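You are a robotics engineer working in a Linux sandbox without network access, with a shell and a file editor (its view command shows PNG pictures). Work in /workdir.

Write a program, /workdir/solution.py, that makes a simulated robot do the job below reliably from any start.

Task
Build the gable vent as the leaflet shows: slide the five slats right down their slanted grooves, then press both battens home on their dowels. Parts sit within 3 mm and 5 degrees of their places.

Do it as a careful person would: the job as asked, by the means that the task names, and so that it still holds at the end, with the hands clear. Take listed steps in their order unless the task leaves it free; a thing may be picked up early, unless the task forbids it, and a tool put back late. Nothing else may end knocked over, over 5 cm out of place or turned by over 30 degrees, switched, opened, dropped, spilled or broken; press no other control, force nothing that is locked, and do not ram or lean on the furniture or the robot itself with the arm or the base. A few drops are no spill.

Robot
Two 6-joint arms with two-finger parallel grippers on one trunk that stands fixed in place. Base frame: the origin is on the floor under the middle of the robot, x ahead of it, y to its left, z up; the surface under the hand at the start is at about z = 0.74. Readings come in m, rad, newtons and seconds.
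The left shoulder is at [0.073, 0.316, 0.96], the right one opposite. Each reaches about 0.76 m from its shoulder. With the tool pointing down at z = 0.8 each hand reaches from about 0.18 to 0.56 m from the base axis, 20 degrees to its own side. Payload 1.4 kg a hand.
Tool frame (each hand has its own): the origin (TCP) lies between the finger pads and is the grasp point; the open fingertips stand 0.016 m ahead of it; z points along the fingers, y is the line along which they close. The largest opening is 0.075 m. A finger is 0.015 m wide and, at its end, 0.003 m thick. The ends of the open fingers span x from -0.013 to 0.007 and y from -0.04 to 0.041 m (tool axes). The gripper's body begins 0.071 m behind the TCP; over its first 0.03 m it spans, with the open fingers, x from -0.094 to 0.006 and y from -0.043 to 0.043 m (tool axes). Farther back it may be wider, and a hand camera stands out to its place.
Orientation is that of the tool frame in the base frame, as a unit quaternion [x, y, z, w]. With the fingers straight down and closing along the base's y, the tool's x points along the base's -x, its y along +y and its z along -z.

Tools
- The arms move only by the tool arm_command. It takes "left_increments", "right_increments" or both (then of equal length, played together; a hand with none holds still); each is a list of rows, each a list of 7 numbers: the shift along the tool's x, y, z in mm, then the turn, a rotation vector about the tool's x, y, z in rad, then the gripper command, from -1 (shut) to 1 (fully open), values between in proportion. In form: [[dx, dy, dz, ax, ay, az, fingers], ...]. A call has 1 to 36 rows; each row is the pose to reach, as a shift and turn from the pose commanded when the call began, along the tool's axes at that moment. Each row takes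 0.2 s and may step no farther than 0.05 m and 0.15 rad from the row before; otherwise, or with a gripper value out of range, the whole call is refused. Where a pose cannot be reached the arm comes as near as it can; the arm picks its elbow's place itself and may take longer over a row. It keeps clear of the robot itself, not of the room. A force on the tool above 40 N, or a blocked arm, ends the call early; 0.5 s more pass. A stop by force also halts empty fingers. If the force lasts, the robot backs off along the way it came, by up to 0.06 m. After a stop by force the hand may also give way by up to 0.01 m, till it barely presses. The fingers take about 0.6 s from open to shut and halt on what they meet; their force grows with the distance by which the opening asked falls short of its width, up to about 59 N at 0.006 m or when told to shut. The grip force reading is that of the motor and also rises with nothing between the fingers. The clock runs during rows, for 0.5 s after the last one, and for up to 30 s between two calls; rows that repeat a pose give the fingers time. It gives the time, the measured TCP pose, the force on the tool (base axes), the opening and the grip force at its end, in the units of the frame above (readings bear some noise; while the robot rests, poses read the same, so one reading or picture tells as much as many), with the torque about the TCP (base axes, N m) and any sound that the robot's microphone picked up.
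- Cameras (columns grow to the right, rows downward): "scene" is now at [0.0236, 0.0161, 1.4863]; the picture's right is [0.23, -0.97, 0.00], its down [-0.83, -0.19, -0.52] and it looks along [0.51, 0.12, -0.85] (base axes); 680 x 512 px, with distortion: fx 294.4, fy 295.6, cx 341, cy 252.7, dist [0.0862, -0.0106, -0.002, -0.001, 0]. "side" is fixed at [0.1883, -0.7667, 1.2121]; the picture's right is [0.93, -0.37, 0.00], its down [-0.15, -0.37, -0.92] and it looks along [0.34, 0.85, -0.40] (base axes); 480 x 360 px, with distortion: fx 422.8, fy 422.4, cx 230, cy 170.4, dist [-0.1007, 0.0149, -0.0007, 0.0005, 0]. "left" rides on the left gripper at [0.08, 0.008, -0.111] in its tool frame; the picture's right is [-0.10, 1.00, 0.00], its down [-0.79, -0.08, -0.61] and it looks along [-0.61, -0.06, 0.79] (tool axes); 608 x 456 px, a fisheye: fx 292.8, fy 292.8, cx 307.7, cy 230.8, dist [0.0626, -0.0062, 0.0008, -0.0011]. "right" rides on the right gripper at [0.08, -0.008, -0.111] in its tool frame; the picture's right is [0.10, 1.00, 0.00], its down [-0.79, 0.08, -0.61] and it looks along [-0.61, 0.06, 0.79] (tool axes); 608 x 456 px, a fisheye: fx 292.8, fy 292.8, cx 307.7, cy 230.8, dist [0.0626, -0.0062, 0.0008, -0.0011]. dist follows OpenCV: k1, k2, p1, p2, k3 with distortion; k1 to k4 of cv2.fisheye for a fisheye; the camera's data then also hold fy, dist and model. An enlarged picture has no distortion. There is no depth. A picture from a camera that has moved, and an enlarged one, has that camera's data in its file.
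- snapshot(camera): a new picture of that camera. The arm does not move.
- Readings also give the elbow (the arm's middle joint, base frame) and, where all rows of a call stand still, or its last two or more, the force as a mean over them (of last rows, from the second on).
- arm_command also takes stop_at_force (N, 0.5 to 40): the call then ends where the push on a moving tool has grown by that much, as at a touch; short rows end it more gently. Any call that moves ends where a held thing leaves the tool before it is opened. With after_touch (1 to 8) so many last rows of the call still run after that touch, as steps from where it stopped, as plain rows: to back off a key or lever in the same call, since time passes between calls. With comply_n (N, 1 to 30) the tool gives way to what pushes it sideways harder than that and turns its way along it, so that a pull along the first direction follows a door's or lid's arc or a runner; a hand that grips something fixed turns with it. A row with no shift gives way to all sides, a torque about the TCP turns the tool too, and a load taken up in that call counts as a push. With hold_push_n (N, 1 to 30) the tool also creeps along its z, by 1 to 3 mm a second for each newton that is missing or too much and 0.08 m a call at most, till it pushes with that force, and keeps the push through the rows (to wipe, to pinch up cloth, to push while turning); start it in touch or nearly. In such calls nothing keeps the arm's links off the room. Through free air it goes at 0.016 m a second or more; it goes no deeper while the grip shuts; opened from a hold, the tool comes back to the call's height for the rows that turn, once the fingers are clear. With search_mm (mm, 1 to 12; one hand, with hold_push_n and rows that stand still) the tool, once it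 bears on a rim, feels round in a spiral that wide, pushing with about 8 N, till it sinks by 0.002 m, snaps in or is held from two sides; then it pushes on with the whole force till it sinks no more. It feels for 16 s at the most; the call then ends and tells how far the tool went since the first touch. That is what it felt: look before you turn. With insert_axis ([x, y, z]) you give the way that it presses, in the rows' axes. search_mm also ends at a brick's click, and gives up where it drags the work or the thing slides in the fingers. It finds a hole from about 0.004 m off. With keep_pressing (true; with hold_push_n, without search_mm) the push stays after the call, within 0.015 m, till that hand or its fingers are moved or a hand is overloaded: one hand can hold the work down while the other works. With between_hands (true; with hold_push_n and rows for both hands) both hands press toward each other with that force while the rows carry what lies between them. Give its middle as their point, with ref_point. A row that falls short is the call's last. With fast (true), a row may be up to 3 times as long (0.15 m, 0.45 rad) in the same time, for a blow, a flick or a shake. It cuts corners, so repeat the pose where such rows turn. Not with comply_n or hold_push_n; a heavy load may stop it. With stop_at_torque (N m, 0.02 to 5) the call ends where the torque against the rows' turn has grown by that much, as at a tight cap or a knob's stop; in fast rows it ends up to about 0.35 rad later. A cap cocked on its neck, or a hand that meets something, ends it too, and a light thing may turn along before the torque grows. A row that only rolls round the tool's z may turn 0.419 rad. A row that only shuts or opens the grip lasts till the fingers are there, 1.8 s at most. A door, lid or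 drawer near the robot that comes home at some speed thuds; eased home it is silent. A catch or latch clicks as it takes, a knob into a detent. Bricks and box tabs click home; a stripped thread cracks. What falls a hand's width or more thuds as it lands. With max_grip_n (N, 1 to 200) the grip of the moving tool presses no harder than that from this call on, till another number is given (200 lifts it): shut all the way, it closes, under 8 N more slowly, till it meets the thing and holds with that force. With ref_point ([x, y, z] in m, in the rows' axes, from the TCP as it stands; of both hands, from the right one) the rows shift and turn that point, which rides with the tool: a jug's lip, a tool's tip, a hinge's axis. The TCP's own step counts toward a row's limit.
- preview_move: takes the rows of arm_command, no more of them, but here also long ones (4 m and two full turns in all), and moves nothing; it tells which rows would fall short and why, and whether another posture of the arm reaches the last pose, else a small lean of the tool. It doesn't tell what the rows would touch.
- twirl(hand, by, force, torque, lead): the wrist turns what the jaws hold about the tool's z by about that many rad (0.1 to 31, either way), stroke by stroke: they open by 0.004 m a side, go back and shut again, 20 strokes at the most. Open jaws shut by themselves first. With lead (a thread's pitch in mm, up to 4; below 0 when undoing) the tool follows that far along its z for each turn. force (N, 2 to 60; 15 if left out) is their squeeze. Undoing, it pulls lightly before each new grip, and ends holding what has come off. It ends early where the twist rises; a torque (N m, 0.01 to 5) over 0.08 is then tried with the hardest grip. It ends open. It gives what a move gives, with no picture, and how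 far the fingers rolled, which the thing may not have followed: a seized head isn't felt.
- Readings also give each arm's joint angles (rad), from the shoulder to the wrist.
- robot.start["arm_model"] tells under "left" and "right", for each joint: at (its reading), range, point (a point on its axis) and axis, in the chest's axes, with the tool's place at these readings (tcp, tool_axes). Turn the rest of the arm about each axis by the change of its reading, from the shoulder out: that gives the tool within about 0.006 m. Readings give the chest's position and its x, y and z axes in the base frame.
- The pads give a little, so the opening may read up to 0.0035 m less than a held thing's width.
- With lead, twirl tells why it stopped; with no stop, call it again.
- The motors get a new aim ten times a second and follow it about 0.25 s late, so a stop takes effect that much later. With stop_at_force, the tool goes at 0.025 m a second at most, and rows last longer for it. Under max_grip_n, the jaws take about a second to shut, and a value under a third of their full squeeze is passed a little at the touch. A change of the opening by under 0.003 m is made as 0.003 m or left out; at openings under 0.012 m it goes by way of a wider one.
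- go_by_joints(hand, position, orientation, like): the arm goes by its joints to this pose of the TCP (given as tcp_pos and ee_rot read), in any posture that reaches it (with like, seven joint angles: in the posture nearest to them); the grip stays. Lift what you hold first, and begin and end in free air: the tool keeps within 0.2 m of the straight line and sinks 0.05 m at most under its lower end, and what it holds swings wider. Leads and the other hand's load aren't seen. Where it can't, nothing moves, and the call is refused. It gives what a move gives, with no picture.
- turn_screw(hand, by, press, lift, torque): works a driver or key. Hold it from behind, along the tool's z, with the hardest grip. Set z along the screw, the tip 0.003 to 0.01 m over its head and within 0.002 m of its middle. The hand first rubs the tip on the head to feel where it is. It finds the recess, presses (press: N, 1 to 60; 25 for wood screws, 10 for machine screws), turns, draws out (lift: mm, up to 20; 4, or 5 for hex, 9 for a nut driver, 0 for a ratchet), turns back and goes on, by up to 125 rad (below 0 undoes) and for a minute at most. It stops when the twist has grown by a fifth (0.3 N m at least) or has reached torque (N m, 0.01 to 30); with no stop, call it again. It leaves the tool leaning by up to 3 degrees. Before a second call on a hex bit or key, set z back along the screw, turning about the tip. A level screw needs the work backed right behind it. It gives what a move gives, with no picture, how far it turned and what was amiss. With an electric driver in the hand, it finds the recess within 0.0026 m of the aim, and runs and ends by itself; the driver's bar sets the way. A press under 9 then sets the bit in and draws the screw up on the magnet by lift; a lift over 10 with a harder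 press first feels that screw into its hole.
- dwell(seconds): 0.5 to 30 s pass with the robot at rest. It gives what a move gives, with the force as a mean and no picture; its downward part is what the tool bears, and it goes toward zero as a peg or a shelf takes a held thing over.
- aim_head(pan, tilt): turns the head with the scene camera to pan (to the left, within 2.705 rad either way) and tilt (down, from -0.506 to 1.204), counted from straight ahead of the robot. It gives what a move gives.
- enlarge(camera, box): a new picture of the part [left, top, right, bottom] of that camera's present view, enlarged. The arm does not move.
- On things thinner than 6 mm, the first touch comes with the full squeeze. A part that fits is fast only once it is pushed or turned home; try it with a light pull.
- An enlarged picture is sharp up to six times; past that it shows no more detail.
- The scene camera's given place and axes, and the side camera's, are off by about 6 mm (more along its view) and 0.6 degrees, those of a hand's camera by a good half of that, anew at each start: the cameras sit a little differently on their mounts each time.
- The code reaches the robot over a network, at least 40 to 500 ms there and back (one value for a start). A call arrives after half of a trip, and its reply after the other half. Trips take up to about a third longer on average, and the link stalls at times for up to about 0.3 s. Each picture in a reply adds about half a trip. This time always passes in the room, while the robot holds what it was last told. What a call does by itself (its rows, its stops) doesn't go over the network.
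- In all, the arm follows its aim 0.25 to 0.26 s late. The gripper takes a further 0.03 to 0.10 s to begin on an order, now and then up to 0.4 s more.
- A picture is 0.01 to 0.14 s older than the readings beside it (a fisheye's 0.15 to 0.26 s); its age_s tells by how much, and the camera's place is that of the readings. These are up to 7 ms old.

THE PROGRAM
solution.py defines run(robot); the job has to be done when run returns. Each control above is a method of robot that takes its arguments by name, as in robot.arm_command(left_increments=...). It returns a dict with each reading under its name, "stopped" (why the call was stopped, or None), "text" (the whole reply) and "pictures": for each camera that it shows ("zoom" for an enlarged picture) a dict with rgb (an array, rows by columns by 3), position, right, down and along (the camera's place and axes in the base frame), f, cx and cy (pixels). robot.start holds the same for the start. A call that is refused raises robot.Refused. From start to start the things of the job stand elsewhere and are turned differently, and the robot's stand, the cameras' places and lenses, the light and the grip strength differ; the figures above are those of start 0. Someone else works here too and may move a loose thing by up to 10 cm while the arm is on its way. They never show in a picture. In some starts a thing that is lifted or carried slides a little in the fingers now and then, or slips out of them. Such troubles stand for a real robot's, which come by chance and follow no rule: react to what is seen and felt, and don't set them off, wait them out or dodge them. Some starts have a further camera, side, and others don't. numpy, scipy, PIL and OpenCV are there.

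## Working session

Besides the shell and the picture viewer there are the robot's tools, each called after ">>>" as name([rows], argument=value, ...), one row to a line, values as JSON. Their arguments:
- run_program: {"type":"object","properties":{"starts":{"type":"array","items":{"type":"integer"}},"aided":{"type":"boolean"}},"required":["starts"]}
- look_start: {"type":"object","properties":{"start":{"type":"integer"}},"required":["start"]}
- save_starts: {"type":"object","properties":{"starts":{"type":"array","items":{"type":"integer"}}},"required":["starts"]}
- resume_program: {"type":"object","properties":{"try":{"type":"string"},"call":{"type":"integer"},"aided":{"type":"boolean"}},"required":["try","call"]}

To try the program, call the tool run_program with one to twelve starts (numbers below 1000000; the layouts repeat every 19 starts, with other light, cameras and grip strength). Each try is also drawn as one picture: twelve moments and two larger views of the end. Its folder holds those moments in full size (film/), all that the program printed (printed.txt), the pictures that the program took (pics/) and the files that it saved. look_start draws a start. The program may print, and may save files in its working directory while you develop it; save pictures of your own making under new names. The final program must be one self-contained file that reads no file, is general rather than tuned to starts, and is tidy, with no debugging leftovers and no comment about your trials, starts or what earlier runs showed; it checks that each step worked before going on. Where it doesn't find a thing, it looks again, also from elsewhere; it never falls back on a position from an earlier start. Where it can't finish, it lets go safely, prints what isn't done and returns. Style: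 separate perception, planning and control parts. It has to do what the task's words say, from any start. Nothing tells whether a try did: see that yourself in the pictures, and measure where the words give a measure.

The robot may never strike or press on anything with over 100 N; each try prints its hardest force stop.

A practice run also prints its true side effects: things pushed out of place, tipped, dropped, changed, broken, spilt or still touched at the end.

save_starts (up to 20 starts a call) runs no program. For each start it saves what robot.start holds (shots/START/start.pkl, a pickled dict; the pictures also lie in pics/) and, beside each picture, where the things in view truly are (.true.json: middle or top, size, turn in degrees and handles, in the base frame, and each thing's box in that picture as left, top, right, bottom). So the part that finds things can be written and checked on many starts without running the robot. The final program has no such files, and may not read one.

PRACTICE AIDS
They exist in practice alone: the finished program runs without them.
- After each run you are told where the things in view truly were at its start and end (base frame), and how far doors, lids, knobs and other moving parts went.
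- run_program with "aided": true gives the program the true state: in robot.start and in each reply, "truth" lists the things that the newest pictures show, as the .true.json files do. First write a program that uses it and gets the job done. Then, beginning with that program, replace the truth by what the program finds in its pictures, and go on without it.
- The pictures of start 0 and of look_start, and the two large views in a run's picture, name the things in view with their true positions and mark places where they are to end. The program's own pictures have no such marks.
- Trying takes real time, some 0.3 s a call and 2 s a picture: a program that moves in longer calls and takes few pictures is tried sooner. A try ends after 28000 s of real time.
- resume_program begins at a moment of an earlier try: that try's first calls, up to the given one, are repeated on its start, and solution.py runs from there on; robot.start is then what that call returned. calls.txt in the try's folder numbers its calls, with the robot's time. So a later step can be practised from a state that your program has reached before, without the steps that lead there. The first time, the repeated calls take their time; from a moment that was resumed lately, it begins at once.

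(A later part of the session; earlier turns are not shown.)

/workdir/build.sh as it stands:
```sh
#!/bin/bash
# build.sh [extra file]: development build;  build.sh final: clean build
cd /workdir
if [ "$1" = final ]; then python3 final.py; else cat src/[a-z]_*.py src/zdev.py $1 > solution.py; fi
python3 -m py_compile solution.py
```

```bash
cd /workdir; sed -n '2335,2533p' solution.py; cat src/zdev.py | head -80
```

```text
        self.skills = Skills(self.rig, self.bench, self.space)
        self.home = []        # the parts that have been seen to sit right
        self.snaps_then = 0   # snaps heard up to the last of them
        self.steps = 0        # steps taken since then
        self.pushed = None    # the part that was last given a push
        self.rack_shift = 0.0
        self.calibrated, self.upset = False, False
        self.trouble, self.remedy = 'no step made headway', None

    def prepare(self):
        for arm in self.rig.arms:
            arm.travel([arm.calibration.joints(self.space.aside(arm))])
        self.bench.aim_head()
        self.bench.survey()
        self.bench.measure_front()

    def search(self):
        """Looks for what is missing with the hand cameras, from place to place over the bench."""
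        bench = self.bench
        for y in (0.1, 0.4, -0.1, -0.4):
            arm = self.rig.left if y > 0 else self.rig.right
            self.skills.look_from(arm, np.array([bench.front + 0.22, y, BENCH_Z]), (-0.6, 0, 1), 0.38)
            pictures = bench.look([arm], learn=False).pictures
            for root in bench.missing():
                bench.seek(root, pictures, also=[] if bench.found else [arm.hand])
            self.skills.step_aside(arm)
            if not bench.missing():
                return
        raise Setback('not all parts are to be found')

    def search_fallen(self):
        """Looks from several sides at the place where a part has fallen, or on later tries near it."""
        bench, (left, right) = self.bench, self.rig.arms
        spot = bench.fallen.pose[:3, 3] + 0.15 * self.space.whims(3) * (1, 1, 0)
        pictures = [bench.head_picture(spot[:2] - 0.24, spot[:2] + 0.24).freeze()]
        nearer = left if spot[1] > 0 else right
        for arm, toward in ((left, (-0.3, 0.8, 1)), (right, (-0.3, -0.8, 1)), (nearer, (0.2, 0, 1))):
            self.skills.step_aside(self.rig.other(arm))
            if self.skills.look_from(arm, spot, toward, 0.33):
                pictures += [picture.freeze() for picture in bench.look([arm], learn=False).pictures]
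        if not bench.find_fallen(pictures, spot):
            raise Setback('a fallen part is not to be found')

    def calibrate(self):
        """Lets each hand camera see the parts from a few places, which shows how its arm truly stands."""
        bench = self.bench
        for arm, nearby in ((self.rig.left, bench.rack), (self.rig.right, bench.battens[0])):
            for thing in (bench.frame, nearby):
                spot = thing.pose[:3, 3]
                self.skills.look_from(arm, spot, unit(arm.model.base - spot) * 0.7 + AXES[2], 0.33)
                if not bench.find(thing, bench.look([arm]).pictures, 0.13):
                    raise Setback('a thing is not where it was')
        self.calibrated = True

    def step(self):
        if self.bench.front is None:
            return self.prepare()
        if self.upset:
            return self.recover()
        if self.bench.missing():
            return self.search_fallen() if self.bench.missing() == [self.bench.fallen] else self.search()
        if not self.calibrated:
            return self.calibrate()
        remedy, self.remedy = self.remedy, None
        free = [arm for arm in self.rig.arms if arm.load is None]
        grooves, stiles = self.bench.empty_grooves(), self.bench.empty_stiles()
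        for part in self.bench.fitted():
            if part not in self.home:
                return self.check(part)
        if self.bench.fallen is not None:
            return self.retrieve(self.bench.fallen)
        for arm in self.rig.arms:
            if arm.load is not None and not self.planner.is_ready(arm):
                return self.pass_on(arm)
        if remedy == 'take a new hold' and len(free) < 2:
            return self.park_loads()
        move = self.planner.frame_move(free, grooves, stiles, thrifty=self.rack_shift == 0 and len(free) == 2,
                                       elsewhere=remedy == 'move the frame')
        if move is not None:
            self.skills.move_frame(*move)
        elif grooves:
            self.fit_slat(grooves[0]) if self.rig.left.load else self.fetch_slat(grooves[0])
        else:
            batten, stile = self.planner.next_batten(stiles)
            self.fit_batten(stile) if self.rig.right.load else self.fetch_batten(batten, stile)

    def retrieve(self, part):
        if self.planner.lies_as_usual(part):
            part.local, self.bench.fallen = level(part.pose, BATTEN_Z), None
        else:
            arm, hold = self.planner.picking_up(part)
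            self.skills.pick_up(arm, part, hold, 70 * MM)

    def pass_on(self, giver):
        """Hands a load over, in one or two passes, till the right arm for it has it by its top.
        The top of a part that has fallen is a matter of choice: not the face that the giver covers."""
        part = giver.load
        if face_of(inverse(part.local)) == 0:
            part.local = part.local @ FACES[2]
        self.skills.hand_over(giver, *self.planner.meeting(giver))

    def slide_rack(self, distance):
        """Keeps count of how far the rack has gone, even if the move is cut short."""
        start = self.bench.rack.pose
        try:
            self.skills.slide_rack(*self.planner.rack_handle(distance), distance)
        finally:
            self.rack_shift += (inverse(start) @ self.bench.rack.pose)[1, 3]

    def fetch_slat(self, groove):
        """Takes the farthest slat, drawing the rack nearer if need be. The last slat serves to push the rack back."""
        *others, slat = self.bench.racked()
        pull = self.planner.rack_pull(groove) if others else self.rack_shift * (self.rack_shift < -25 * MM)
        if pull:
            return self.slide_rack(-pull)
        hold = cheapest(*self.planner.slat_holds(slat.pose, groove))
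        self.skills.pick_up(self.rig.left, slat, hold, 95 * MM, [(slat, IN_SLOT)])

    def fit_slat(self, groove):
        costs = self.planner.slat_fitting(self.bench.frame.pose[None], groove)[0, 0]
        self.skills.insert_slat(groove, cheapest(EITHER_END, costs))

    def fetch_batten(self, batten, stile):
        hold = self.planner.batten_hold(batten, stile)
        self.skills.pick_up(self.rig.right, batten, hold, 100 * MM)

    def fit_batten(self, stile):
        costs = self.planner.batten_fitting(self.bench.frame.pose[None], stile)[0, 0]
        self.skills.place_batten(stile, cheapest(EITHER_END, costs))

    def check(self, part):
        """Ticks a fitted part off if it is seen to be home, or else gives it a push.
        A batten that goes right down without snapping is upside down, and isn't fast."""
        heights, is_silent = self.skills.heights(part), self.rig.snaps == self.snaps_then
        allowed = 2.8 * MM if part.shape is SLAT else 1.0 * MM if is_silent else 3.5 * MM
        if heights.max() > allowed + 1.2 * MM * (part is self.pushed):
            self.skills.push_home(part, *self.planner.pushing(part, heights))
            self.pushed = part
        elif part.shape is BATTEN and is_silent and part in self.bench.tumbled:
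            self.bench.reject(part)
        else:
            part.local = self.bench.seat(part)
            self.home.append(part)
            self.snaps_then, self.steps, self.space.setbacks, self.planner.goals = self.rig.snaps, 0, 0, []

    def park_loads(self):
        for arm in self.rig.arms:
            if arm.load is not None:
                self.skills.set_down(arm, *self.planner.parking(arm))

    def stand_clear(self):
        for arm in sorted(self.rig.arms, key=lambda arm: -arm.pose[2, 3]):
            if arm.has_dropped():
                self.bench.lose(arm.load)
            if arm.load is None and arm.opening < arm.gap - 3 * MM:
                arm.open(arm.gap + 18 * MM)
            self.skills.withdraw(arm)
            self.skills.step_aside(arm)

    def recover(self):
        self.stand_clear()
        self.bench.survey()
        self.upset = False

    def tidy_up(self):
        """Leaves nothing in the hands, the rack in its place and the hands clear."""
        self.stand_clear()
        self.park_loads()
        if self.rack_shift < -25 * MM and self.bench.racked():
            self.slide_rack(-self.rack_shift)
        self.stand_clear()

    def attempt(self, action):
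        """Returns whether the action worked. If not, the next step is to get the hands clear and take stock."""
        try:
            action()
        except Exception as trouble:
            self.space.setbacks += 1
            self.upset, self.remedy, self.trouble = True, self.REMEDIES.get(self.space.setbacks), trouble
            return False
        return True

    def left_to_do(self):
        """How many slats and how many battens are not known to be home."""
        return [sum(part not in self.home for part in parts) for parts in (self.bench.slats, self.bench.battens)]

    def do(self):
        while any(self.left_to_do()) and self.steps < self.PATIENCE:
            self.steps += 1
            self.attempt(self.step)
        if any(self.left_to_do()):
            slats, battens = self.left_to_do()
            print(f'Not done: {slats} of the slats and {battens} of the battens are not home ({self.trouble}).')
        if not any(self.attempt(self.tidy_up) for _ in range(3)):
            print(f'Not done: clearing the hands ({self.trouble}).')


def run(robot):
    Job(robot).do()

# ---- development only
import pickle,time as _time
_f=open('out.txt','w');_n=[0];_B=[None];_T=[{}]
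np.set_printoptions(precision=1,suppress=True,linewidth=200,sign=' ')
def _name(b):
    B=_B[0]
    if b is B.frame: return 'frame'
    if b is B.rack: return 'rack'
    if b in B.slats: return 'slat%d'%B.slats.index(b)
    if b in B.battens: return 'batten%d'%B.battens.index(b)
    return 'est'
def md(v): return np.r_[v[:3]*1000,v[3:]/DEG]
def _fmt(a):
    if isinstance(a,Body): return _name(a)+'@'+_fmt(a.pose)
    if isinstance(a,np.ndarray) and a.shape==(4,4): return '(%.0f,%.0f,%.0f|%.1f)'%(*(a[:3,3]*1000),yaw_of(a)/DEG)
    if isinstance(a,(float,np.floating)): return '%.3g'%a
    if isinstance(a,(list,tuple)): return '['+' '.join(map(_fmt,a))+']'
    return str(a)
def note(*a): _f.write('#%d '%_n[0]+' '.join(map(_fmt,a))+'\n');_f.flush()
def overlay(scene,pic,S=1.5):
    im=cv2.resize(np.clip(pic.rgb[...,::-1],0,255).astype('u1'),None,fx=S,fy=S,interpolation=cv2.INTER_CUBIC)
    for o in scene.outlines(None,[pic]):
        o.measure(2)
        for p,a in zip(o.pixels,o.agreement()):
            cv2.circle(im,tuple((((p+.5)*S-.5)*16).astype(int)),12,(0,255,0) if a>.5 else (255,0,255),-1,cv2.LINE_AA,4)
    return im
def watch(scene,arms,placed,estimates):
    B=_B[0]
    s=' '.join('%s:%s'%(_name(e),'/'.join('%.2f(%d)'%scene.support(B.riders(e),[p]) for p in scene.pictures)) for e in estimates if B.riders(e))
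    note('look',*['%s%s%s'%(a.side[0],'' if a in placed else '?',md(to_vector(inverse(a.hand.prior)@a.pose))) for a in arms],s)
    ims=[overlay(scene,p) for p in scene.pictures];H=min(i.shape[0] for i in ims)
    cv2.imwrite('look%03d.jpg'%_n[0],np.hstack([i[:H] for i in ims]),[cv2.IMWRITE_JPEG_QUALITY,88])
_call=Rig.call
def _logged(self,control,**k):
    r=_call(self,control,**k);_n[0]+=1
    if 'truth' in r: _T[0]=r['truth']
    heard=[l for l in r['text'].split('\n') if 'heard' in l or 'short' in l]
    if control=='preview_move' and not heard: return r
    if r.get('stopped') or heard: note('  !',control,r.get('stopped'),*heard)
    if 'hold_push_n' in k: note('  press',r['text'].split('time_s')[0][:600].replace('\n',' '),r['right_ft_force'],r['left_ft_force'])
    return r
Rig.call=_logged
_init=Bench.__init__
def _init2(self,rig): _B[0]=self;_init(self,rig)
Bench.__init__=_init2
def truths(*names):
    for t in _T[0]:
        if any(n in t['name'] for n in names): note('   truth',t['name'],str(t['centre']),t['yaw'],t['tilt'])
def seated(k):
    fr=[t for t in _T[0] if t['name']=='vent frame']
    if not fr: return
    F=flat(*fr[0]['centre'][:2],FRAME_TOP,fr[0]['yaw']*DEG)@slat_seat(k)
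    c=[(apply(inverse(F),t['centre'])*1000,t['tilt']) for t in _T[0] if t['name']=='cedar slat']
    if c: note('   truth seat',*min(c,key=lambda x:np.linalg.norm(x[0])))
_recover=Job.recover
def _recover2(self,*a,**k):
    r=self.rig.robot;self.rig.robot=None;w=self.bench.wide_view;self.bench.wide_view=None
    class P(pickle._Pickler):
        def persistent_id(s,o): return ('cls',o.__name__) if isinstance(o,type) and o.__name__ in globals() and globals()[o.__name__] is o and o.__module__==Job.__module__ else None
    try: P(open('state%03d.pkl'%_n[0],'wb'),2).dump(self)
    except Exception as e: note('pickle failed',e)
    self.rig.robot=r;self.bench.wide_view=w
    return _recover(self,*a,**k)
Job.recover=_recover2
_watch=watch
def watch(scene,arms,placed,estimates):
    _watch(scene,arms,placed,estimates)
    B=_B[0]
    with open('scenes.pkl','ab') as f:
        pickle.dump(dict(n=_n[0],cams=[(a.side,p.camera.pose,a.pose,a.reading,a.gap) for a,p in zip(arms,scene.pictures)],
          bodies=[(_name(b),b.pose,None if b.base is None else 'hand' if B.is_held(b) else _name(b.base)) for b in scene.bodies],
          screens=[(e.pose,s.corners) for e,s in scene.pictures[0].screens]),f)
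def traced(e):
    if not isinstance(e,Setback):
        import traceback;note('Traceback',''.join(traceback.format_exception(e))[-1500:])
def dump(bench,pictures,spot):
    pickle.dump(dict(spot=spot,fallen=_name(bench.fallen),truth=_T[0],bodies=[(_name(b),b.pose) for b in bench.bodies()],
      pictures=[dict(rgb=np.clip(p.rgb+.5,0,255).astype('u1'),f=p.focal[0],fy=p.focal[1],cx=p.centre[0],cy=p.centre[1],model=p.model,dist=p.dist,camera=p.camera.pose,
        screens=[(e.pose,s.corners) for e,s in p.screens]) for p in pictures]),open('fallen%03d.pkl'%_n[0],'wb'))
```

```bash
cd /workdir; cat > /tmp/mont.py <<'E'
import glob,cv2,numpy as np,os,sys
def case(d):
    fs=sorted(glob.glob(d+'/pics/*.png'))
    z=[i for i,f in enumerate(fs) if 'zoom' in f][::4]
    rows=[]
    def fit(f,w=400,h=300):
        im=cv2.resize(cv2.imread(f),(w,h),interpolation=cv2.INTER_AREA)
        cv2.putText(im,d[-3:]+' '+os.path.basename(f)[:-4],(4,16),0,.55,(0,255,255),2);return im
    def zoom(i):
        q=[cv2.resize(cv2.imread(fs[i+k]),(200,150),interpolation=cv2.INTER_AREA) for k in range(4)]
        im=np.vstack([np.hstack(q[:2]),np.hstack(q[2:])])
        cv2.putText(im,d[-3:]+' '+os.path.basename(fs[i])[:-4],(4,16),0,.55,(0,255,255),2);return im
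    for i in z[1:]:
        rows.append(np.hstack([fit(fs[i-3]),fit(fs[i-2]),fit(fs[i-1]),zoom(i)]))
    return rows
A=sum((case('runs/'+d) for d in ['044_start212','044_start215','044_start218']),[])
B=sum((case('runs/'+d) for d in ['044_start213','043_start205','043_start209']),[])
cv2.imwrite('/tmp/recA.png',np.vstack(A));cv2.imwrite('/tmp/recB.png',np.vstack(B))
E
python3 /tmp/mont.py
```

```text
(no output)
```

View /tmp/recA.png

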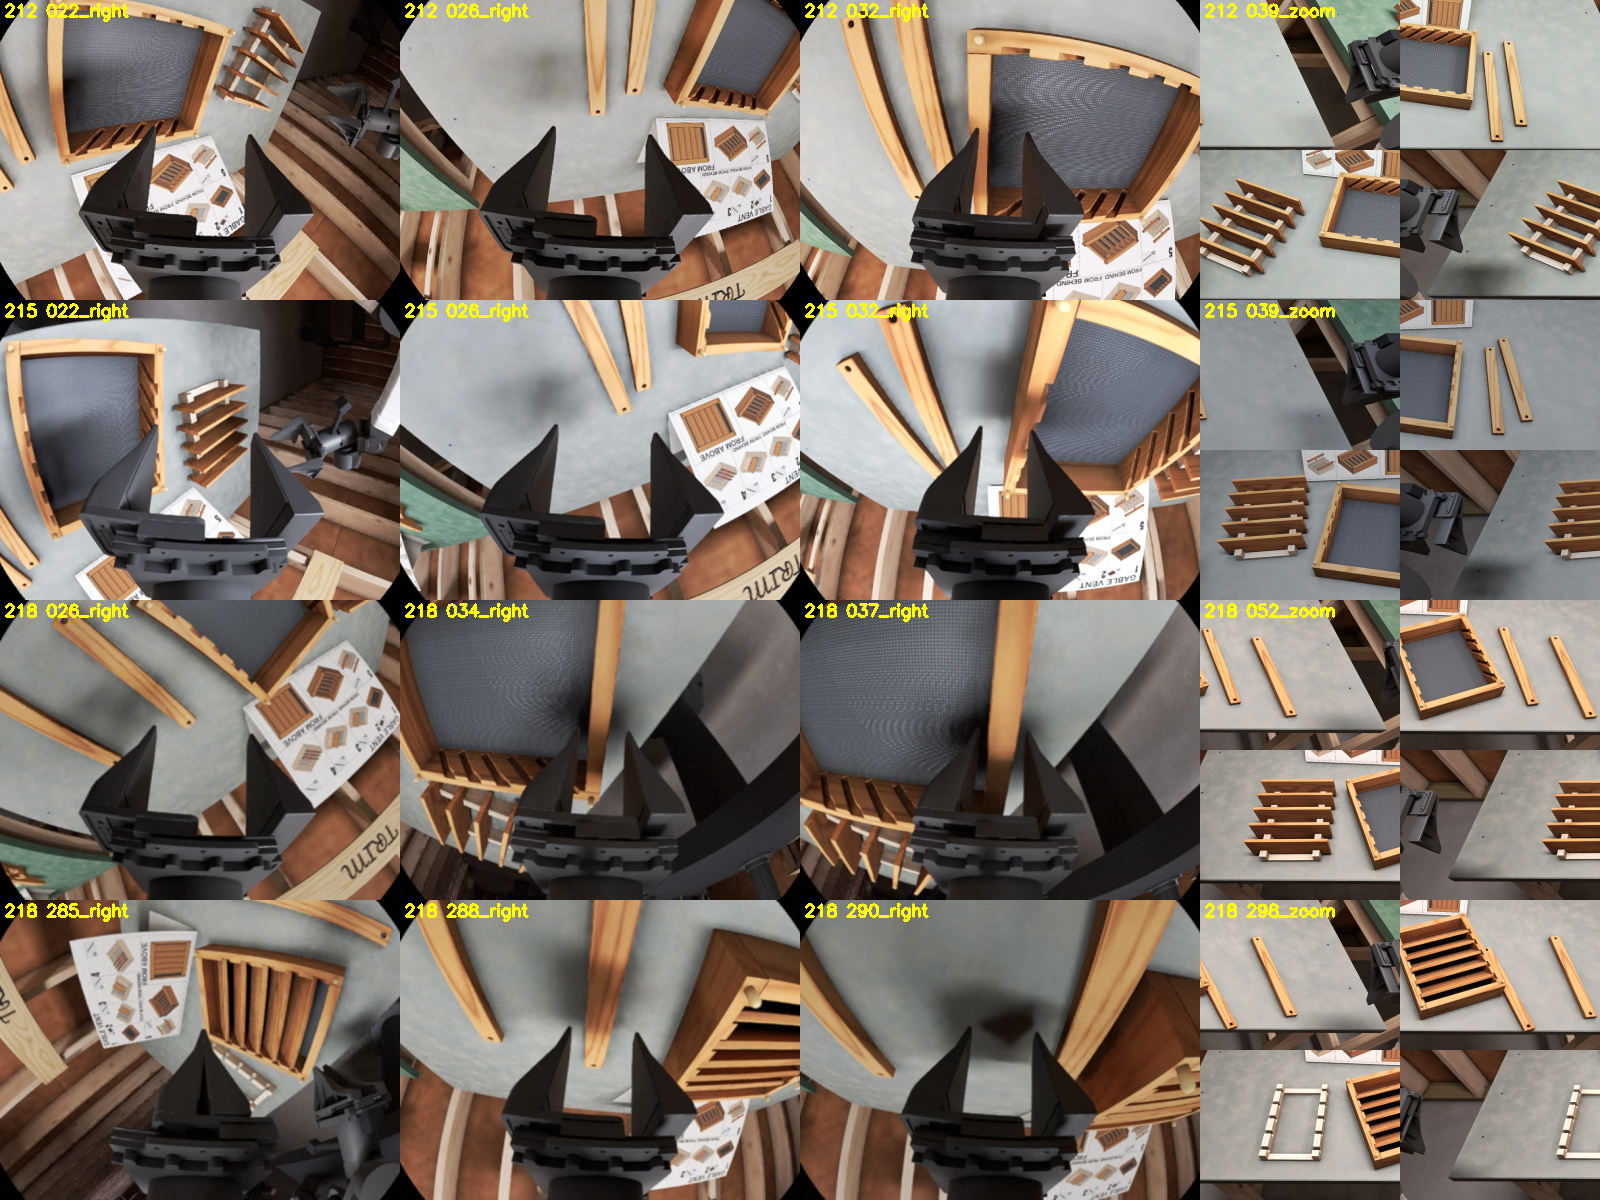

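View /tmp/recB.png

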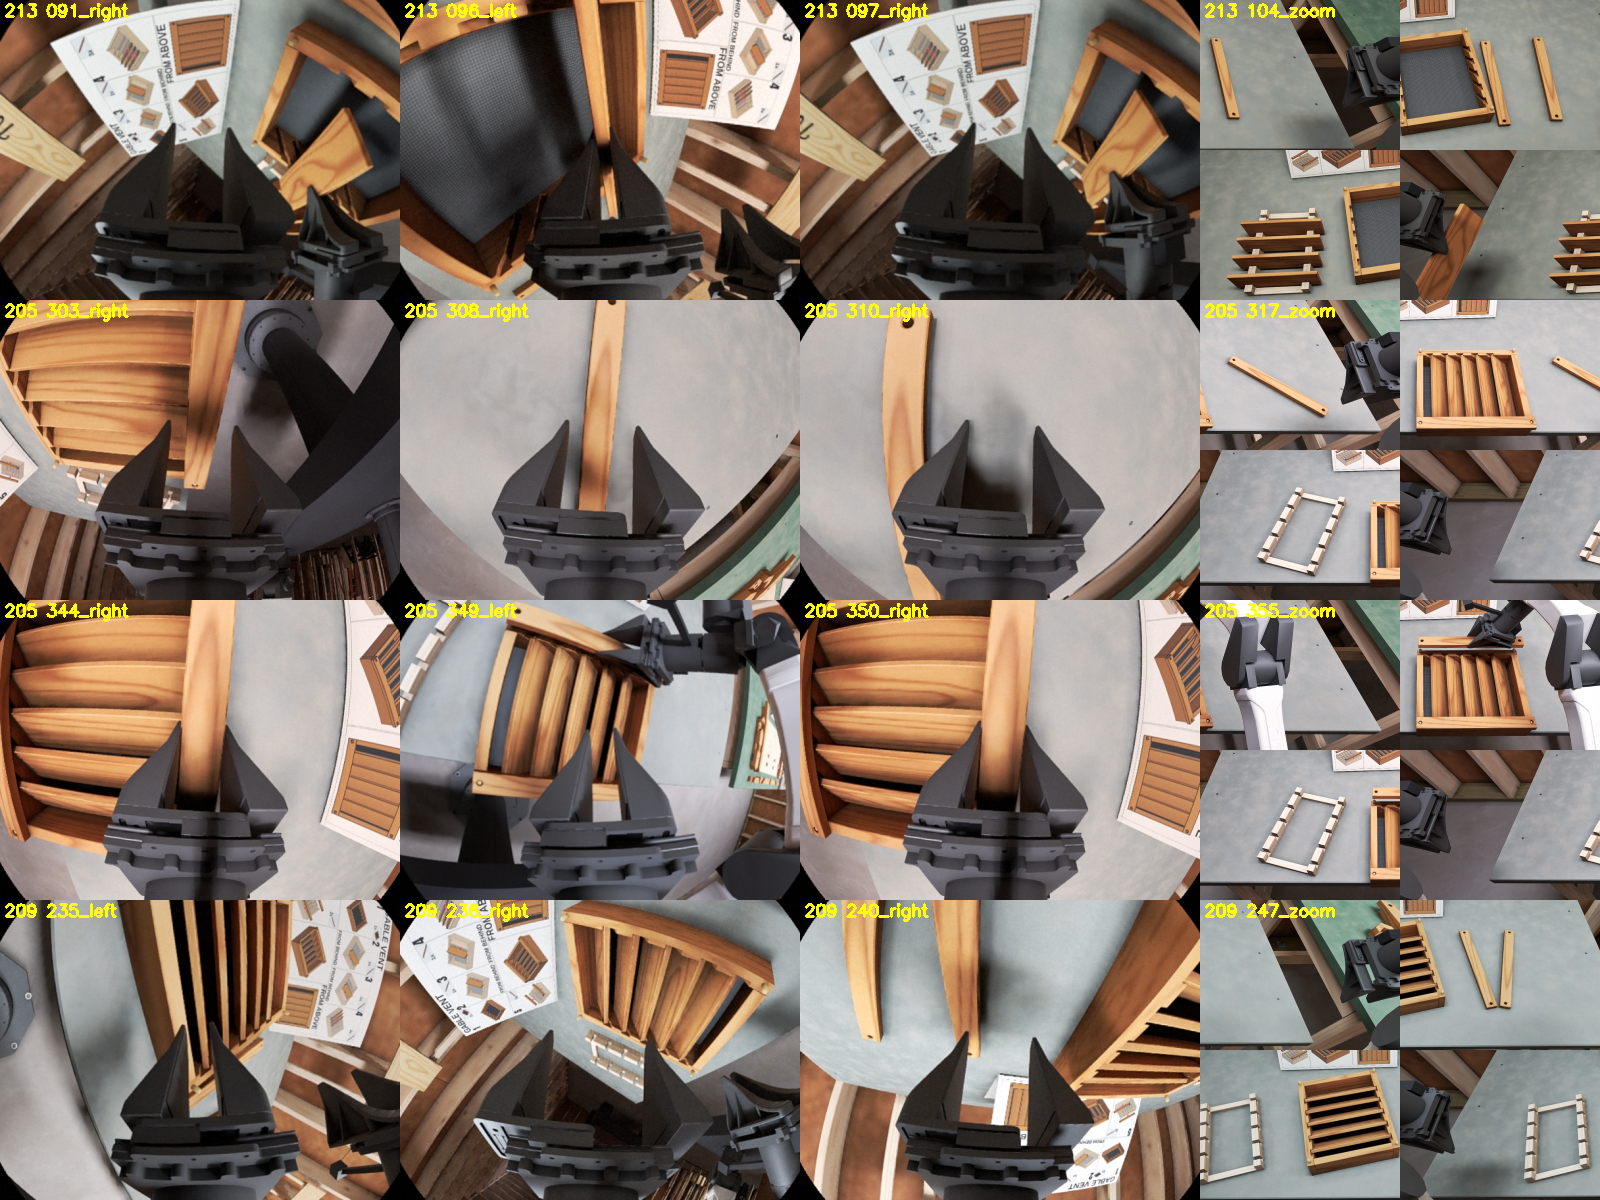

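```bash
cd /workdir; diff -r src src_041 && echo same; ./build.sh; md5sum solution.py; grep -n "traced\|note(" src/[a-y]_*.py | head -30
```

```text
same
aec118c00bafe789d41c5bcb47da1069  solution.py
src/e_arm.py:137:        note('    glide', self.side[0], len(path), md(to_vector(inverse(targets[-1]) @ self.pose)), self.force, 'room %.2f' % self.calibration.room(self.joints))
src/e_arm.py:165:        note('press', force, self.force, self.gap * 1000)
src/f_bench.py:179:        note('find', root, share, [round(r[0], 2) for r in results])
src/f_bench.py:219:        note('places', part, md(to_vector(inverse(level(part.pose, 0)) @ part.pose))[3:], [round(r[0], 2) for r in results])
src/f_bench.py:236:            note('survey', root, share, expected)
src/f_bench.py:276:            note('slid')
src/f_bench.py:280:        if shifted: note('shifted')
src/h_grips.py:230:                    note('meeting', giver.side, costs[i, j], place, md(to_vector(given)), md(to_vector(hold)))
src/h_grips.py:426:        note('frame move', staying, least, best and [best[0].side, best[1], best[2][-1]])
src/i_skills.py:176:            note('carried', frame); truths('frame')
src/i_skills.py:193:            note('align', (miss / MM).ravel())
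src/i_skills.py:218:        note('entered', (places / MM).ravel())
src/i_skills.py:244:            note('heights', places[:, 2] / MM, *scene.support([part]))
src/i_skills.py:297:            note('entered', (places / MM).ravel()); truths('batten')
src/j_job.py:33:        note('front', self.bench.front, self.bench.found); truths('frame', 'rack', 'batten')
src/j_job.py:100:            note('frame', self.bench.frame); truths('frame')
src/j_job.py:112:            note('pick up', arm.side, md(to_vector(hold)))
src/j_job.py:130:        note('rack', distance, self.rack_shift, self.bench.rack); truths('rack')
src/j_job.py:139:        note('take slat', md(to_vector(hold)))
src/j_job.py:148:        note('take batten', md(to_vector(hold)))
src/j_job.py:165:            note('upside down')
src/j_job.py:204:            note('SETBACK', trouble); traced(trouble)
```

>>> run_program(starts=[205,209,212,213,215,218], aided=true)

```text
start 205: the program ran to its end; ended at 1030 s after 431 calls; force stops 0; side effects: none; picture: runs/045_start205/film.png
truly, at the start (base frame, m): vent frame middle [0.557, -0.111, 0.779], turned 77.0 degrees; cedar slat middle [0.397, 0.252, 0.787], turned -104.0 degrees; cedar slat middle [0.45, 0.238, 0.787], turned -104.0 degrees; cedar slat middle [0.503, 0.224, 0.787], turned -104.0 degrees; cedar slat middle [0.557, 0.211, 0.787], turned -104.0 degrees; cedar slat middle [0.61, 0.197, 0.787], turned -104.0 degrees; cedar batten middle [0.553, -0.333, 0.748], turned -89.0 degrees; cedar batten middle [0.578, -0.54, 0.748], turned -41.0 degrees; slat rack middle [0.503, 0.224, 0.757], turned -104.0 degrees
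truly, at the end (base frame, m): vent frame middle [0.44, -0.131, 0.779], turned 180.0 degrees; cedar slat middle [0.44, -0.048, 0.774], turned 0.0 degrees; cedar slat middle [0.44, -0.094, 0.774], turned 0.0 degrees; cedar slat middle [0.44, -0.14, 0.774], turned 0.0 degrees; cedar slat middle [0.44, -0.186, 0.774], turned 0.0 degrees; cedar slat middle [0.439, -0.232, 0.774], turned 180.0 degrees; cedar batten middle [0.32, -0.131, 0.812], turned 0.0 degrees; cedar batten middle [0.56, -0.133, 0.812], turned 0.0 degrees; slat rack middle [0.5, 0.225, 0.757], turned -104.0 degrees

start 209: the program ran to its end; ended at 773 s after 365 calls; force stops 0; side effects: none; picture: runs/045_start209/film.png
truly, at the start (base frame, m): vent frame middle [0.522, 0.093, 0.779], turned -77.0 degrees; cedar slat middle [0.367, 0.411, 0.787], turned -75.0 degrees; cedar slat middle [0.42, 0.426, 0.787], turned -75.0 degrees; cedar slat middle [0.473, 0.44, 0.787], turned -75.0 degrees; cedar slat middle [0.526, 0.455, 0.787], turned -75.0 degrees; cedar slat middle [0.579, 0.47, 0.787], turned -75.0 degrees; cedar batten middle [0.575, -0.129, 0.748], turned -80.0 degrees; cedar batten middle [0.543, -0.273, 0.748], turned 78.0 degrees; slat rack middle [0.473, 0.44, 0.757], turned -75.0 degrees
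truly, at the end (base frame, m): vent frame middle [0.503, 0.116, 0.779], turned -31.0 degrees; cedar slat middle [0.461, 0.044, 0.774], turned -31.0 degrees; cedar slat middle [0.484, 0.083, 0.774], turned -31.0 degrees; cedar slat middle [0.508, 0.123, 0.774], turned -31.0 degrees; cedar slat middle [0.531, 0.162, 0.774], turned -31.0 degrees; cedar slat middle [0.555, 0.202, 0.774], turned -31.0 degrees; cedar batten middle [0.399, 0.177, 0.812], turned -31.0 degrees; cedar batten middle [0.606, 0.054, 0.812], turned 149.0 degrees; slat rack middle [0.477, 0.441, 0.757], turned -74.0 degrees

start 212: the program ran to its end; ended at 678 s after 338 calls; force stops 0; side effects: none; picture: runs/045_start212/film.png
truly, at the start (base frame, m): vent frame middle [0.499, 0.03, 0.779], turned -11.0 degrees; cedar slat middle [0.397, 0.428, 0.787], turned -112.0 degrees; cedar slat middle [0.448, 0.407, 0.787], turned -112.0 degrees; cedar slat middle [0.499, 0.386, 0.787], turned -112.0 degrees; cedar slat middle [0.55, 0.365, 0.787], turned -112.0 degrees; cedar slat middle [0.601, 0.345, 0.787], turned -112.0 degrees; cedar batten middle [0.45, -0.203, 0.748], turned -92.0 degrees; cedar batten middle [0.495, -0.277, 0.748], turned -92.0 degrees; slat rack middle [0.499, 0.386, 0.757], turned -112.0 degrees
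truly, at the end (base frame, m): vent frame middle [0.487, 0.04, 0.779], turned -59.0 degrees; cedar slat middle [0.415, -0.003, 0.774], turned 121.0 degrees; cedar slat middle [0.454, 0.021, 0.774], turned 121.0 degrees; cedar slat middle [0.494, 0.045, 0.774], turned 121.0 degrees; cedar slat middle [0.534, 0.068, 0.774], turned 121.0 degrees; cedar slat middle [0.574, 0.091, 0.774], turned 121.0 degrees; cedar batten middle [0.426, 0.143, 0.812], turned -59.0 degrees; cedar batten middle [0.548, -0.063, 0.812], turned -59.0 degrees; slat rack middle [0.502, 0.386, 0.757], turned -112.0 degrees

start 213: the program ran to its end; ended at 808 s after 333 calls; force stops 0; side effects: none; picture: runs/045_start213/film.png
truly, at the start (base frame, m): vent frame middle [0.538, -0.012, 0.779], turned -88.0 degrees; cedar slat middle [0.378, 0.267, 0.787], turned -87.0 degrees; cedar slat middle [0.433, 0.27, 0.787], turned -87.0 degrees; cedar slat middle [0.488, 0.272, 0.787], turned -87.0 degrees; cedar slat middle [0.543, 0.275, 0.787], turned -87.0 degrees; cedar slat middle [0.598, 0.278, 0.787], turned -87.0 degrees; cedar batten middle [0.507, -0.222, 0.748], turned -86.0 degrees; cedar batten middle [0.522, -0.387, 0.748], turned 88.0 degrees; slat rack middle [0.488, 0.272, 0.757], turned -87.0 degrees
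truly, at the end (base frame, m): vent frame middle [0.514, -0.028, 0.779], turned -80.0 degrees; cedar slat middle [0.432, -0.042, 0.774], turned -80.0 degrees; cedar slat middle [0.477, -0.034, 0.774], turned -80.0 degrees; cedar slat middle [0.523, -0.026, 0.774], turned -80.0 degrees; cedar slat middle [0.568, -0.019, 0.774], turned -80.0 degrees; cedar slat middle [0.613, -0.011, 0.774], turned -80.0 degrees; cedar batten middle [0.534, -0.147, 0.812], turned -80.0 degrees; cedar batten middle [0.495, 0.09, 0.813], turned 100.0 degrees; slat rack middle [0.488, 0.274, 0.757], turned -87.0 degrees

start 215: the program ran to its end; ended at 682 s after 329 calls; force stops 0; side effects: none; picture: runs/045_start215/film.png
truly, at the start (base frame, m): vent frame middle [0.425, 0.009, 0.779], turned 80.0 degrees; cedar slat middle [0.432, 0.323, 0.787], turned -85.0 degrees; cedar slat middle [0.486, 0.327, 0.787], turned -85.0 degrees; cedar slat middle [0.541, 0.332, 0.787], turned -85.0 degrees; cedar slat middle [0.596, 0.336, 0.787], turned -85.0 degrees; cedar slat middle [0.651, 0.341, 0.787], turned -85.0 degrees; cedar batten middle [0.471, -0.215, 0.748], turned -93.0 degrees; cedar batten middle [0.509, -0.283, 0.748], turned 94.0 degrees; slat rack middle [0.541, 0.332, 0.757], turned -85.0 degrees
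truly, at the end (base frame, m): vent frame middle [0.362, -0.008, 0.779], turned 179.0 degrees; cedar slat middle [0.362, 0.075, 0.774], turned -1.0 degrees; cedar slat middle [0.362, 0.029, 0.774], turned -1.0 degrees; cedar slat middle [0.361, -0.017, 0.774], turned -1.0 degrees; cedar slat middle [0.361, -0.063, 0.774], turned -1.0 degrees; cedar slat middle [0.361, -0.109, 0.774], turned 179.0 degrees; cedar batten middle [0.242, -0.008, 0.812], turned -1.0 degrees; cedar batten middle [0.482, -0.01, 0.812], turned 179.0 degrees; slat rack middle [0.539, 0.329, 0.757], turned -86.0 degrees

start 218: the program ran to its end; ended at 644 s after 326 calls; force stops 0; side effects: none; picture: runs/045_start218/film.png
truly, at the start (base frame, m): vent frame middle [0.554, -0.067, 0.779], turned -68.0 degrees; cedar slat middle [0.413, 0.25, 0.787], turned -89.0 degrees; cedar slat middle [0.468, 0.25, 0.787], turned -89.0 degrees; cedar slat middle [0.523, 0.251, 0.787], turned -89.0 degrees; cedar slat middle [0.578, 0.252, 0.787], turned -89.0 degrees; cedar slat middle [0.633, 0.252, 0.787], turned -89.0 degrees; cedar batten middle [0.56, -0.3, 0.748], turned -82.0 degrees; cedar batten middle [0.52, -0.463, 0.748], turned -84.0 degrees; slat rack middle [0.523, 0.251, 0.757], turned -89.0 degrees
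truly, at the end (base frame, m): vent frame middle [0.487, -0.079, 0.779], turned -90.0 degrees; cedar slat middle [0.403, -0.08, 0.774], turned -90.0 degrees; cedar slat middle [0.449, -0.079, 0.774], turned -90.0 degrees; cedar slat middle [0.495, -0.078, 0.774], turned -90.0 degrees; cedar slat middle [0.541, -0.078, 0.774], turned -90.0 degrees; cedar slat middle [0.587, -0.079, 0.774], turned -90.0 degrees; cedar batten middle [0.487, 0.041, 0.812], turned -90.0 degrees; cedar batten middle [0.487, -0.199, 0.812], turned -90.0 degrees; slat rack middle [0.525, 0.253, 0.757], turned -90.0 degrees
```

```bash
cd /workdir; cp final_042.py solution.py; md5sum solution.py; for d in runs/045*; do echo "== $d printed=$(wc -c < $d/printed.txt)"; grep -n "SETBACK\|Traceback\|slid\|shifted\|left the\|thud" $d/out.txt | cut -c1-170; done
```

```text
36de3f4f411b74a47751d598a118d086  solution.py
== runs/045_start205 printed=0
223:#295 SETBACK the batten did not find its dowels
266:#346 SETBACK the batten did not find its dowels
271:#362 slid
== runs/045_start209 printed=0
154:#197 SETBACK a thing is not where it was
213:#273 SETBACK something is in the way of the left hand
255:#330 shifted
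== runs/045_start212 printed=0
== runs/045_start213 printed=0
== runs/045_start215 printed=0
== runs/045_start218 printed=0
```

```bash
cd /workdir; sed -n '196,290p' runs/045_start205/out.txt | cut -c1-230
```

```text
#273 look l[ 0.1 -0.1 -0.  -0.  -0.   0. ] r[-0.3 -0.3  0.2  0.1 -0.   0. ] batten0:0.57(36)/0.94(11) frame:0.91(153)/0.88(83)
#273 align [ 5.1 -1.2 -0.4  5.1 -0.8 -0.9]
#274     glide r 1 [-1.6 -1.1 -1.1  0.3 -0.3  0.1] [ 1.   0.7 -1.4] room 0.84
#275     glide r 1 [-0.2 -0.4 -0.3  0.  -0.  -0.1] [ 0.7  0.3  0.5] room 0.84
#277 look l[ 0.  -0.1  0.  -0.   0.   0. ] r[-0.4  0.   0.1  0.1 -0.  -0.1] batten0:0.55(37)/0.91(11) frame:0.92(154)/0.87(83)
#277 align [ 5.3  0.1  0.8  5.3 -0.7  0.1]
#278     glide r 1 [ 0.9  0.2  0.4 -0.3 -0.1 -0.2] [-0.1  0.5 -0.6] room 0.83
#279     glide r 1 [-0.   1.1  0.3  0.   0.3  0.3] [ 0.5  0.3 -0.9] room 0.83
#280     glide r 1 [ 0.3  0.3  0.3 -0.1  0.1 -0.1] [ 1.3 -0.3  0. ] room 0.83
#282 look l[-0.  -0.1 -0.1 -0.  -0.   0. ] r[ 0.3 -0.2  0.1 -0.   0.   0.1] batten0:0.55(37)/0.90(11) frame:0.92(157)/0.85(83)
#282 align [ 4.9 -0.2 -1.4  4.9 -0.3 -0.2]
#283     glide r 1 [ 0.7 -0.4 -2.2 -0.   0.3  0.2] [-0.2  1.1  1.3] room 0.85
#286 look l[ 0.  -0.1 -0.1 -0.  -0.   0. ] r[-0.7  0.2 -0.9  0.1 -0.1  0. ] batten0:0.60(36)/0.94(12) frame:0.92(162)/0.86(82)
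#286 entered [-2.1 -1.1 16.4 -1.5 -2.5 -2.3]
#286    truth cedar batten [0.318, -0.162, 0.82] 0 3
#286    truth cedar batten [0.578, -0.54, 0.748] -41 0
#287     glide r 3 [-0.   1.1 -0.  -0.3 -0.2  0. ] [-0.2 -0.7  3.6] room 0.85
#290 look l[ 0.1 -0.1 -0.1 -0.  -0.   0. ] r[-0.2 -0.1 -0.1 -0.   0.  -0. ] batten0:0.57(36)/0.93(12) frame:0.92(162)/0.88(81)
#290 entered [-2.2 -1.3 16.4 -1.6 -3.9 -2.2]
#290    truth cedar batten [0.317, -0.163, 0.82] 0 3
#290    truth cedar batten [0.578, -0.54, 0.748] -41 0
#291     glide r 3 [ 0.1  0.5  0.  -0.3 -0.   0.1] [-2.2  0.5  6.5] room 0.85
#294 look l[ 0.  -0.1 -0.  -0.  -0.   0. ] r[-0.1 -0.1 -0.2  0.   0.   0.1] batten0:0.58(36)/0.93(12) frame:0.92(162)/0.85(81)
#294 entered [-2.2 -0.8 16.9 -1.5 -4.  -2.1]
#294    truth cedar batten [0.317, -0.163, 0.82] 0 3
#294    truth cedar batten [0.578, -0.54, 0.748] -41 0
#295     glide r 2 [ 0.3 -1.6  0.6  0.3  0.1  0.1] [ 0.8  1.1 -0.8] room 0.81
#295 SETBACK the batten did not find its dowels
#298     glide r 1 [-0.5 -0.3  0.6  0.5 -0.1 -0.2] [ 0.2 -0.1 -2.1] room 0.80
#304 survey rack@(502,222,787|-104.7) 0 0
#304 survey batten1@(576,-544,748|48.6) 0.942 78.2
#304 survey frame@(440,-133,804|179.2) 0.948 309
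#311 look l[ 1.7 -1.2 -0.3 -0.   0.3  0.3] r[ 0.7 -1.4 -0.7 -0.   0.1  0.1] batten0:0.72(29)/0.87(12) batten1:0.64(26)/0.00(0) frame:0.86(187)/0.84(93)
#312     glide r 2 [ 0.2 -0.2  1.5  0.1 -0.1 -0.2] [-0.2  0.   0.8] room 0.83
#313     glide r 1 [-0.2 -1.3  0.3  0.1 -0.  -0.1] [ 1.   0.5 -1.2] room 0.82
#314     glide r 1 [-0.4 -0.8  0.5  0.   0.  -0.1] [ 0.9  1.2 -1.4] room 0.82
#315     glide r 1 [-0.4 -0.2 -0.2  0.   0.   0. ] [-1.2 -1.   0.1] room 0.82
#317 look l[ 0.1 -0.1  0.1  0.   0.1  0. ] r[ 0.1 -0.2 -0.5  0.1  0.1 -0. ] batten0:0.62(22)/0.93(12) batten1:0.64(25)/0.00(0) frame:0.87(179)/0.85(83)
#317 align [-0.2  0.1 -0.6 -0.1 -1.3  5. ]
#318     glide r 1 [ 1.3  1.  -0.8 -0.4  0.3  0.2] [ 0.8  1.1 -0.6] room 0.83
#319     glide r 1 [-0.1 -0.2  0.   0.  -0.1 -0.3] [ 1.2  1.2 -0.7] room 0.85
#320     glide r 1 [-0.1  0.1  0.9  0.3 -0.  -0. ] [ 0.8  0.5  0.3] room 0.85
#321     glide r 1 [ 0.7  0.6  1.3 -0.2 -0.3  0.2] [-1.4  0.  -1. ] room 0.85
#323 look l[-0.1  0.   0.1 -0.  -0.   0. ] r[-1.6  1.9  0.2  0.2  0.1 -0. ] batten0:0.63(23)/0.92(11) batten1:0.63(26)/0.00(0) frame:0.89(174)/0.86(83)
#323 align [-0.3  1.9  1.7 -0.2  3.1 -2. ]
#324     glide r 1 [-0.3 -0.5  0.1  0.1  0.2  0. ] [-0.2 -1.7 -0.4] room 0.84
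#326 look l[-0.  -0.1 -0.1 -0.   0.   0. ] r[ 1.2 -1.8 -0.2 -0.  -0.   0.1] batten0:0.65(23)/0.93(11) batten1:0.64(25)/0.00(0) frame:0.89(175)/0.87(82)
#326 align [-1.6 -2.4 -2.3 -1.6 -2.   0.7]
#327     glide r 1 [-0.3  0.2 -1.2 -0.1  0.1 -0.2] [ 0.9  0.7 -1.4] room 0.84
#328     glide r 1 [-0.6  0.8 -0.3 -0.2 -0.3  0. ] [ 1.  -0.8 -0.3] room 0.84
#329     glide r 1 [ 0.8  0.6  1.  -0.2  0.2  0.1] [ 0.1 -0.7 -0.5] room 0.84
#330     glide r 1 [-0.4 -0.  -0.2  0.2 -0.  -0. ] [ 0.9  0.3 -0.6] room 0.85
#332 look l[-0.1 -0.   0.1 -0.  -0.   0. ] r[-0.2  0.6  0.3 -0.   0.   0.1] batten0:0.56(23)/0.93(11) batten1:0.64(25)/0.00(0) frame:0.89(173)/0.86(83)
#332 align [ 0.2  0.3  0.9  0.2  0.8 -0.2]
#333     glide r 1 [ 0.1  0.7 -4.3 -0.1  0.2  0.3] [ 0.4  0.4  2.7] room 0.86
#336 look l[ 0.  -0.   0.1  0.   0.1  0. ] r[-1.   0.5 -0.8  0.1  0.  -0.2] batten0:0.65(18)/0.96(12) batten1:0.65(28)/0.00(0) frame:0.89(173)/0.85(81)
#336 entered [ 2.5 -2.9 17.8  3.1 -4.4  0.9]
#336    truth cedar batten [0.317, -0.159, 0.82] 0 4
#336    truth cedar batten [0.578, -0.54, 0.748] -41 0
#337     glide r 3 [ 0.7  1.7 -0.1 -0.2 -0.1  0.8] [-1.3 -0.9  2.4] room 0.85
#340 look l[-0.1 -0.   0.  -0.  -0.   0. ] r[-0.5  0.4 -0.3  0.   0.  -0. ] batten0:0.66(20)/0.93(12) batten1:0.65(28)/0.00(0) frame:0.89(173)/0.84(80)
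#340 entered [ 3.6 -3.2 18.   4.2 -4.1  0.8]
#340    truth cedar batten [0.317, -0.16, 0.82] 0 4
#340    truth cedar batten [0.578, -0.54, 0.748] -41 0
#342     glide r 3 [ 0.1  0.7  0.2  0.3  0.1  0.1] [-3.  -0.5  4.9] room 0.85
#345 look l[-0.  -0.1  0.   0.  -0.   0. ] r[-0.3 -0.7  0.1 -0.1 -0.  -0. ] batten0:0.61(20)/0.93(12) batten1:0.66(27)/0.00(0) frame:0.90(173)/0.84(80)
#345 entered [ 3.3 -0.2 17.9  3.9 -3.8  0. ]
#345    truth cedar batten [0.318, -0.16, 0.82] 0 4
#345    truth cedar batten [0.578, -0.54, 0.748] -41 0
#346     glide r 2 [ 0.8 -2.2 -1.1  0.3  0.1 -0.2] [-0.3  0.  -1.4] room 0.82
#346 SETBACK the batten did not find its dowels
#349     glide r 1 [ 0.6 -2.1  1.9  0.2  0.1  0. ] [-0.9 -0.2 -1.8] room 0.81
#355 survey rack@(502,222,787|-104.7) 0 0
#355 survey batten1@(576,-542,748|48.7) 0.941 78.2
#355 survey frame@(441,-133,804|179.3) 0.95 309
#362 slid
#362 look l[-0.  -0.2  0.8 -0.4 -0.  -0.1] r[-0.2 -0.7 -0.3  0.3  0.2  0.2] batten0:0.76(38)/0.91(12) frame:0.91(172)/0.85(92)
#363     glide r 3 [ 1.   0.5  0.2 -0.2 -0.1 -0. ] [ 0.2 -0.6  0.5] room 0.88
#364     glide r 1 [ 0.8  0.1  1.  -0.   0.  -0.1] [ 0.   0.3 -0.3] room 0.89
#365     glide r 1 [-0.8 -0.2  0.1  0.   0.  -0.1] [-1.1 -0.4 -1.3] room 0.89
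#366     glide r 1 [ 0.2 -1.1 -0.2  0.2  0.   0.1] [ 0.9  0.1 -0.9] room 0.89
#368 look l[ 0.  -0.1 -0.1 -0.  -0.   0. ] r[ 0.2 -0.5  0.2 -0.2  0.1 -0.2] batten0:0.58(36)/0.93(12) frame:0.91(146)/0.85(78)
#368 align [-1.  -1.2 -1.5 -1.  -1.8  0.8]
#369     glide r 1 [ 0.1  0.  -0.4 -0.2  0.1  0.1] [ 1.2  0.5  0.2] room 0.89
#371 look l[ 0.  -0.1 -0.  -0.   0.   0. ] r[-0.3 -0.2 -0.1 -0.  -0.1 -0.1] batten0:0.59(36)/0.94(12) frame:0.90(147)/0.84(77)
#371 align [ 0.1 -0.1  0.7  0.1 -0.2  0.4]
#372     glide r 1 [-0.1 -0.7 -1.4  0.1  0.  -0. ] [ 1.1  0.7  2.9] room 0.90
#375 look l[ 0.1 -0.   0.1 -0.   0.  -0. ] r[-0.2 -1.1 -1.1  0.2 -0.  -0. ] batten0:0.63(35)/0.91(12) frame:0.89(150)/0.82(74)
#375 entered [ 1.1  1.5  9.6  1.1  0.7  5.3]
#375    truth cedar batten [0.32, -0.13, 0.818] 0 1
#375    truth cedar batten [0.578, -0.54, 0.748] -41 0
#376   ! arm_command None heard: snap
#376 press [ -0.  -0. -20.] [  1.8   1.1  16. ] 31
#380     glide r 3 [-0.6 -0.4  0.5  0.1  0.2 -0. ] [-0.8  0.1 -1.6] room 0.82
#382 look l[-0.1 -0.1  0.  -0.   0.   0. ] r[-0.4  1.5  1.8  0.   0.1 -0.1] batten0:0.67(37)/0.81(24) frame:0.86(184)/0.86(109)
```

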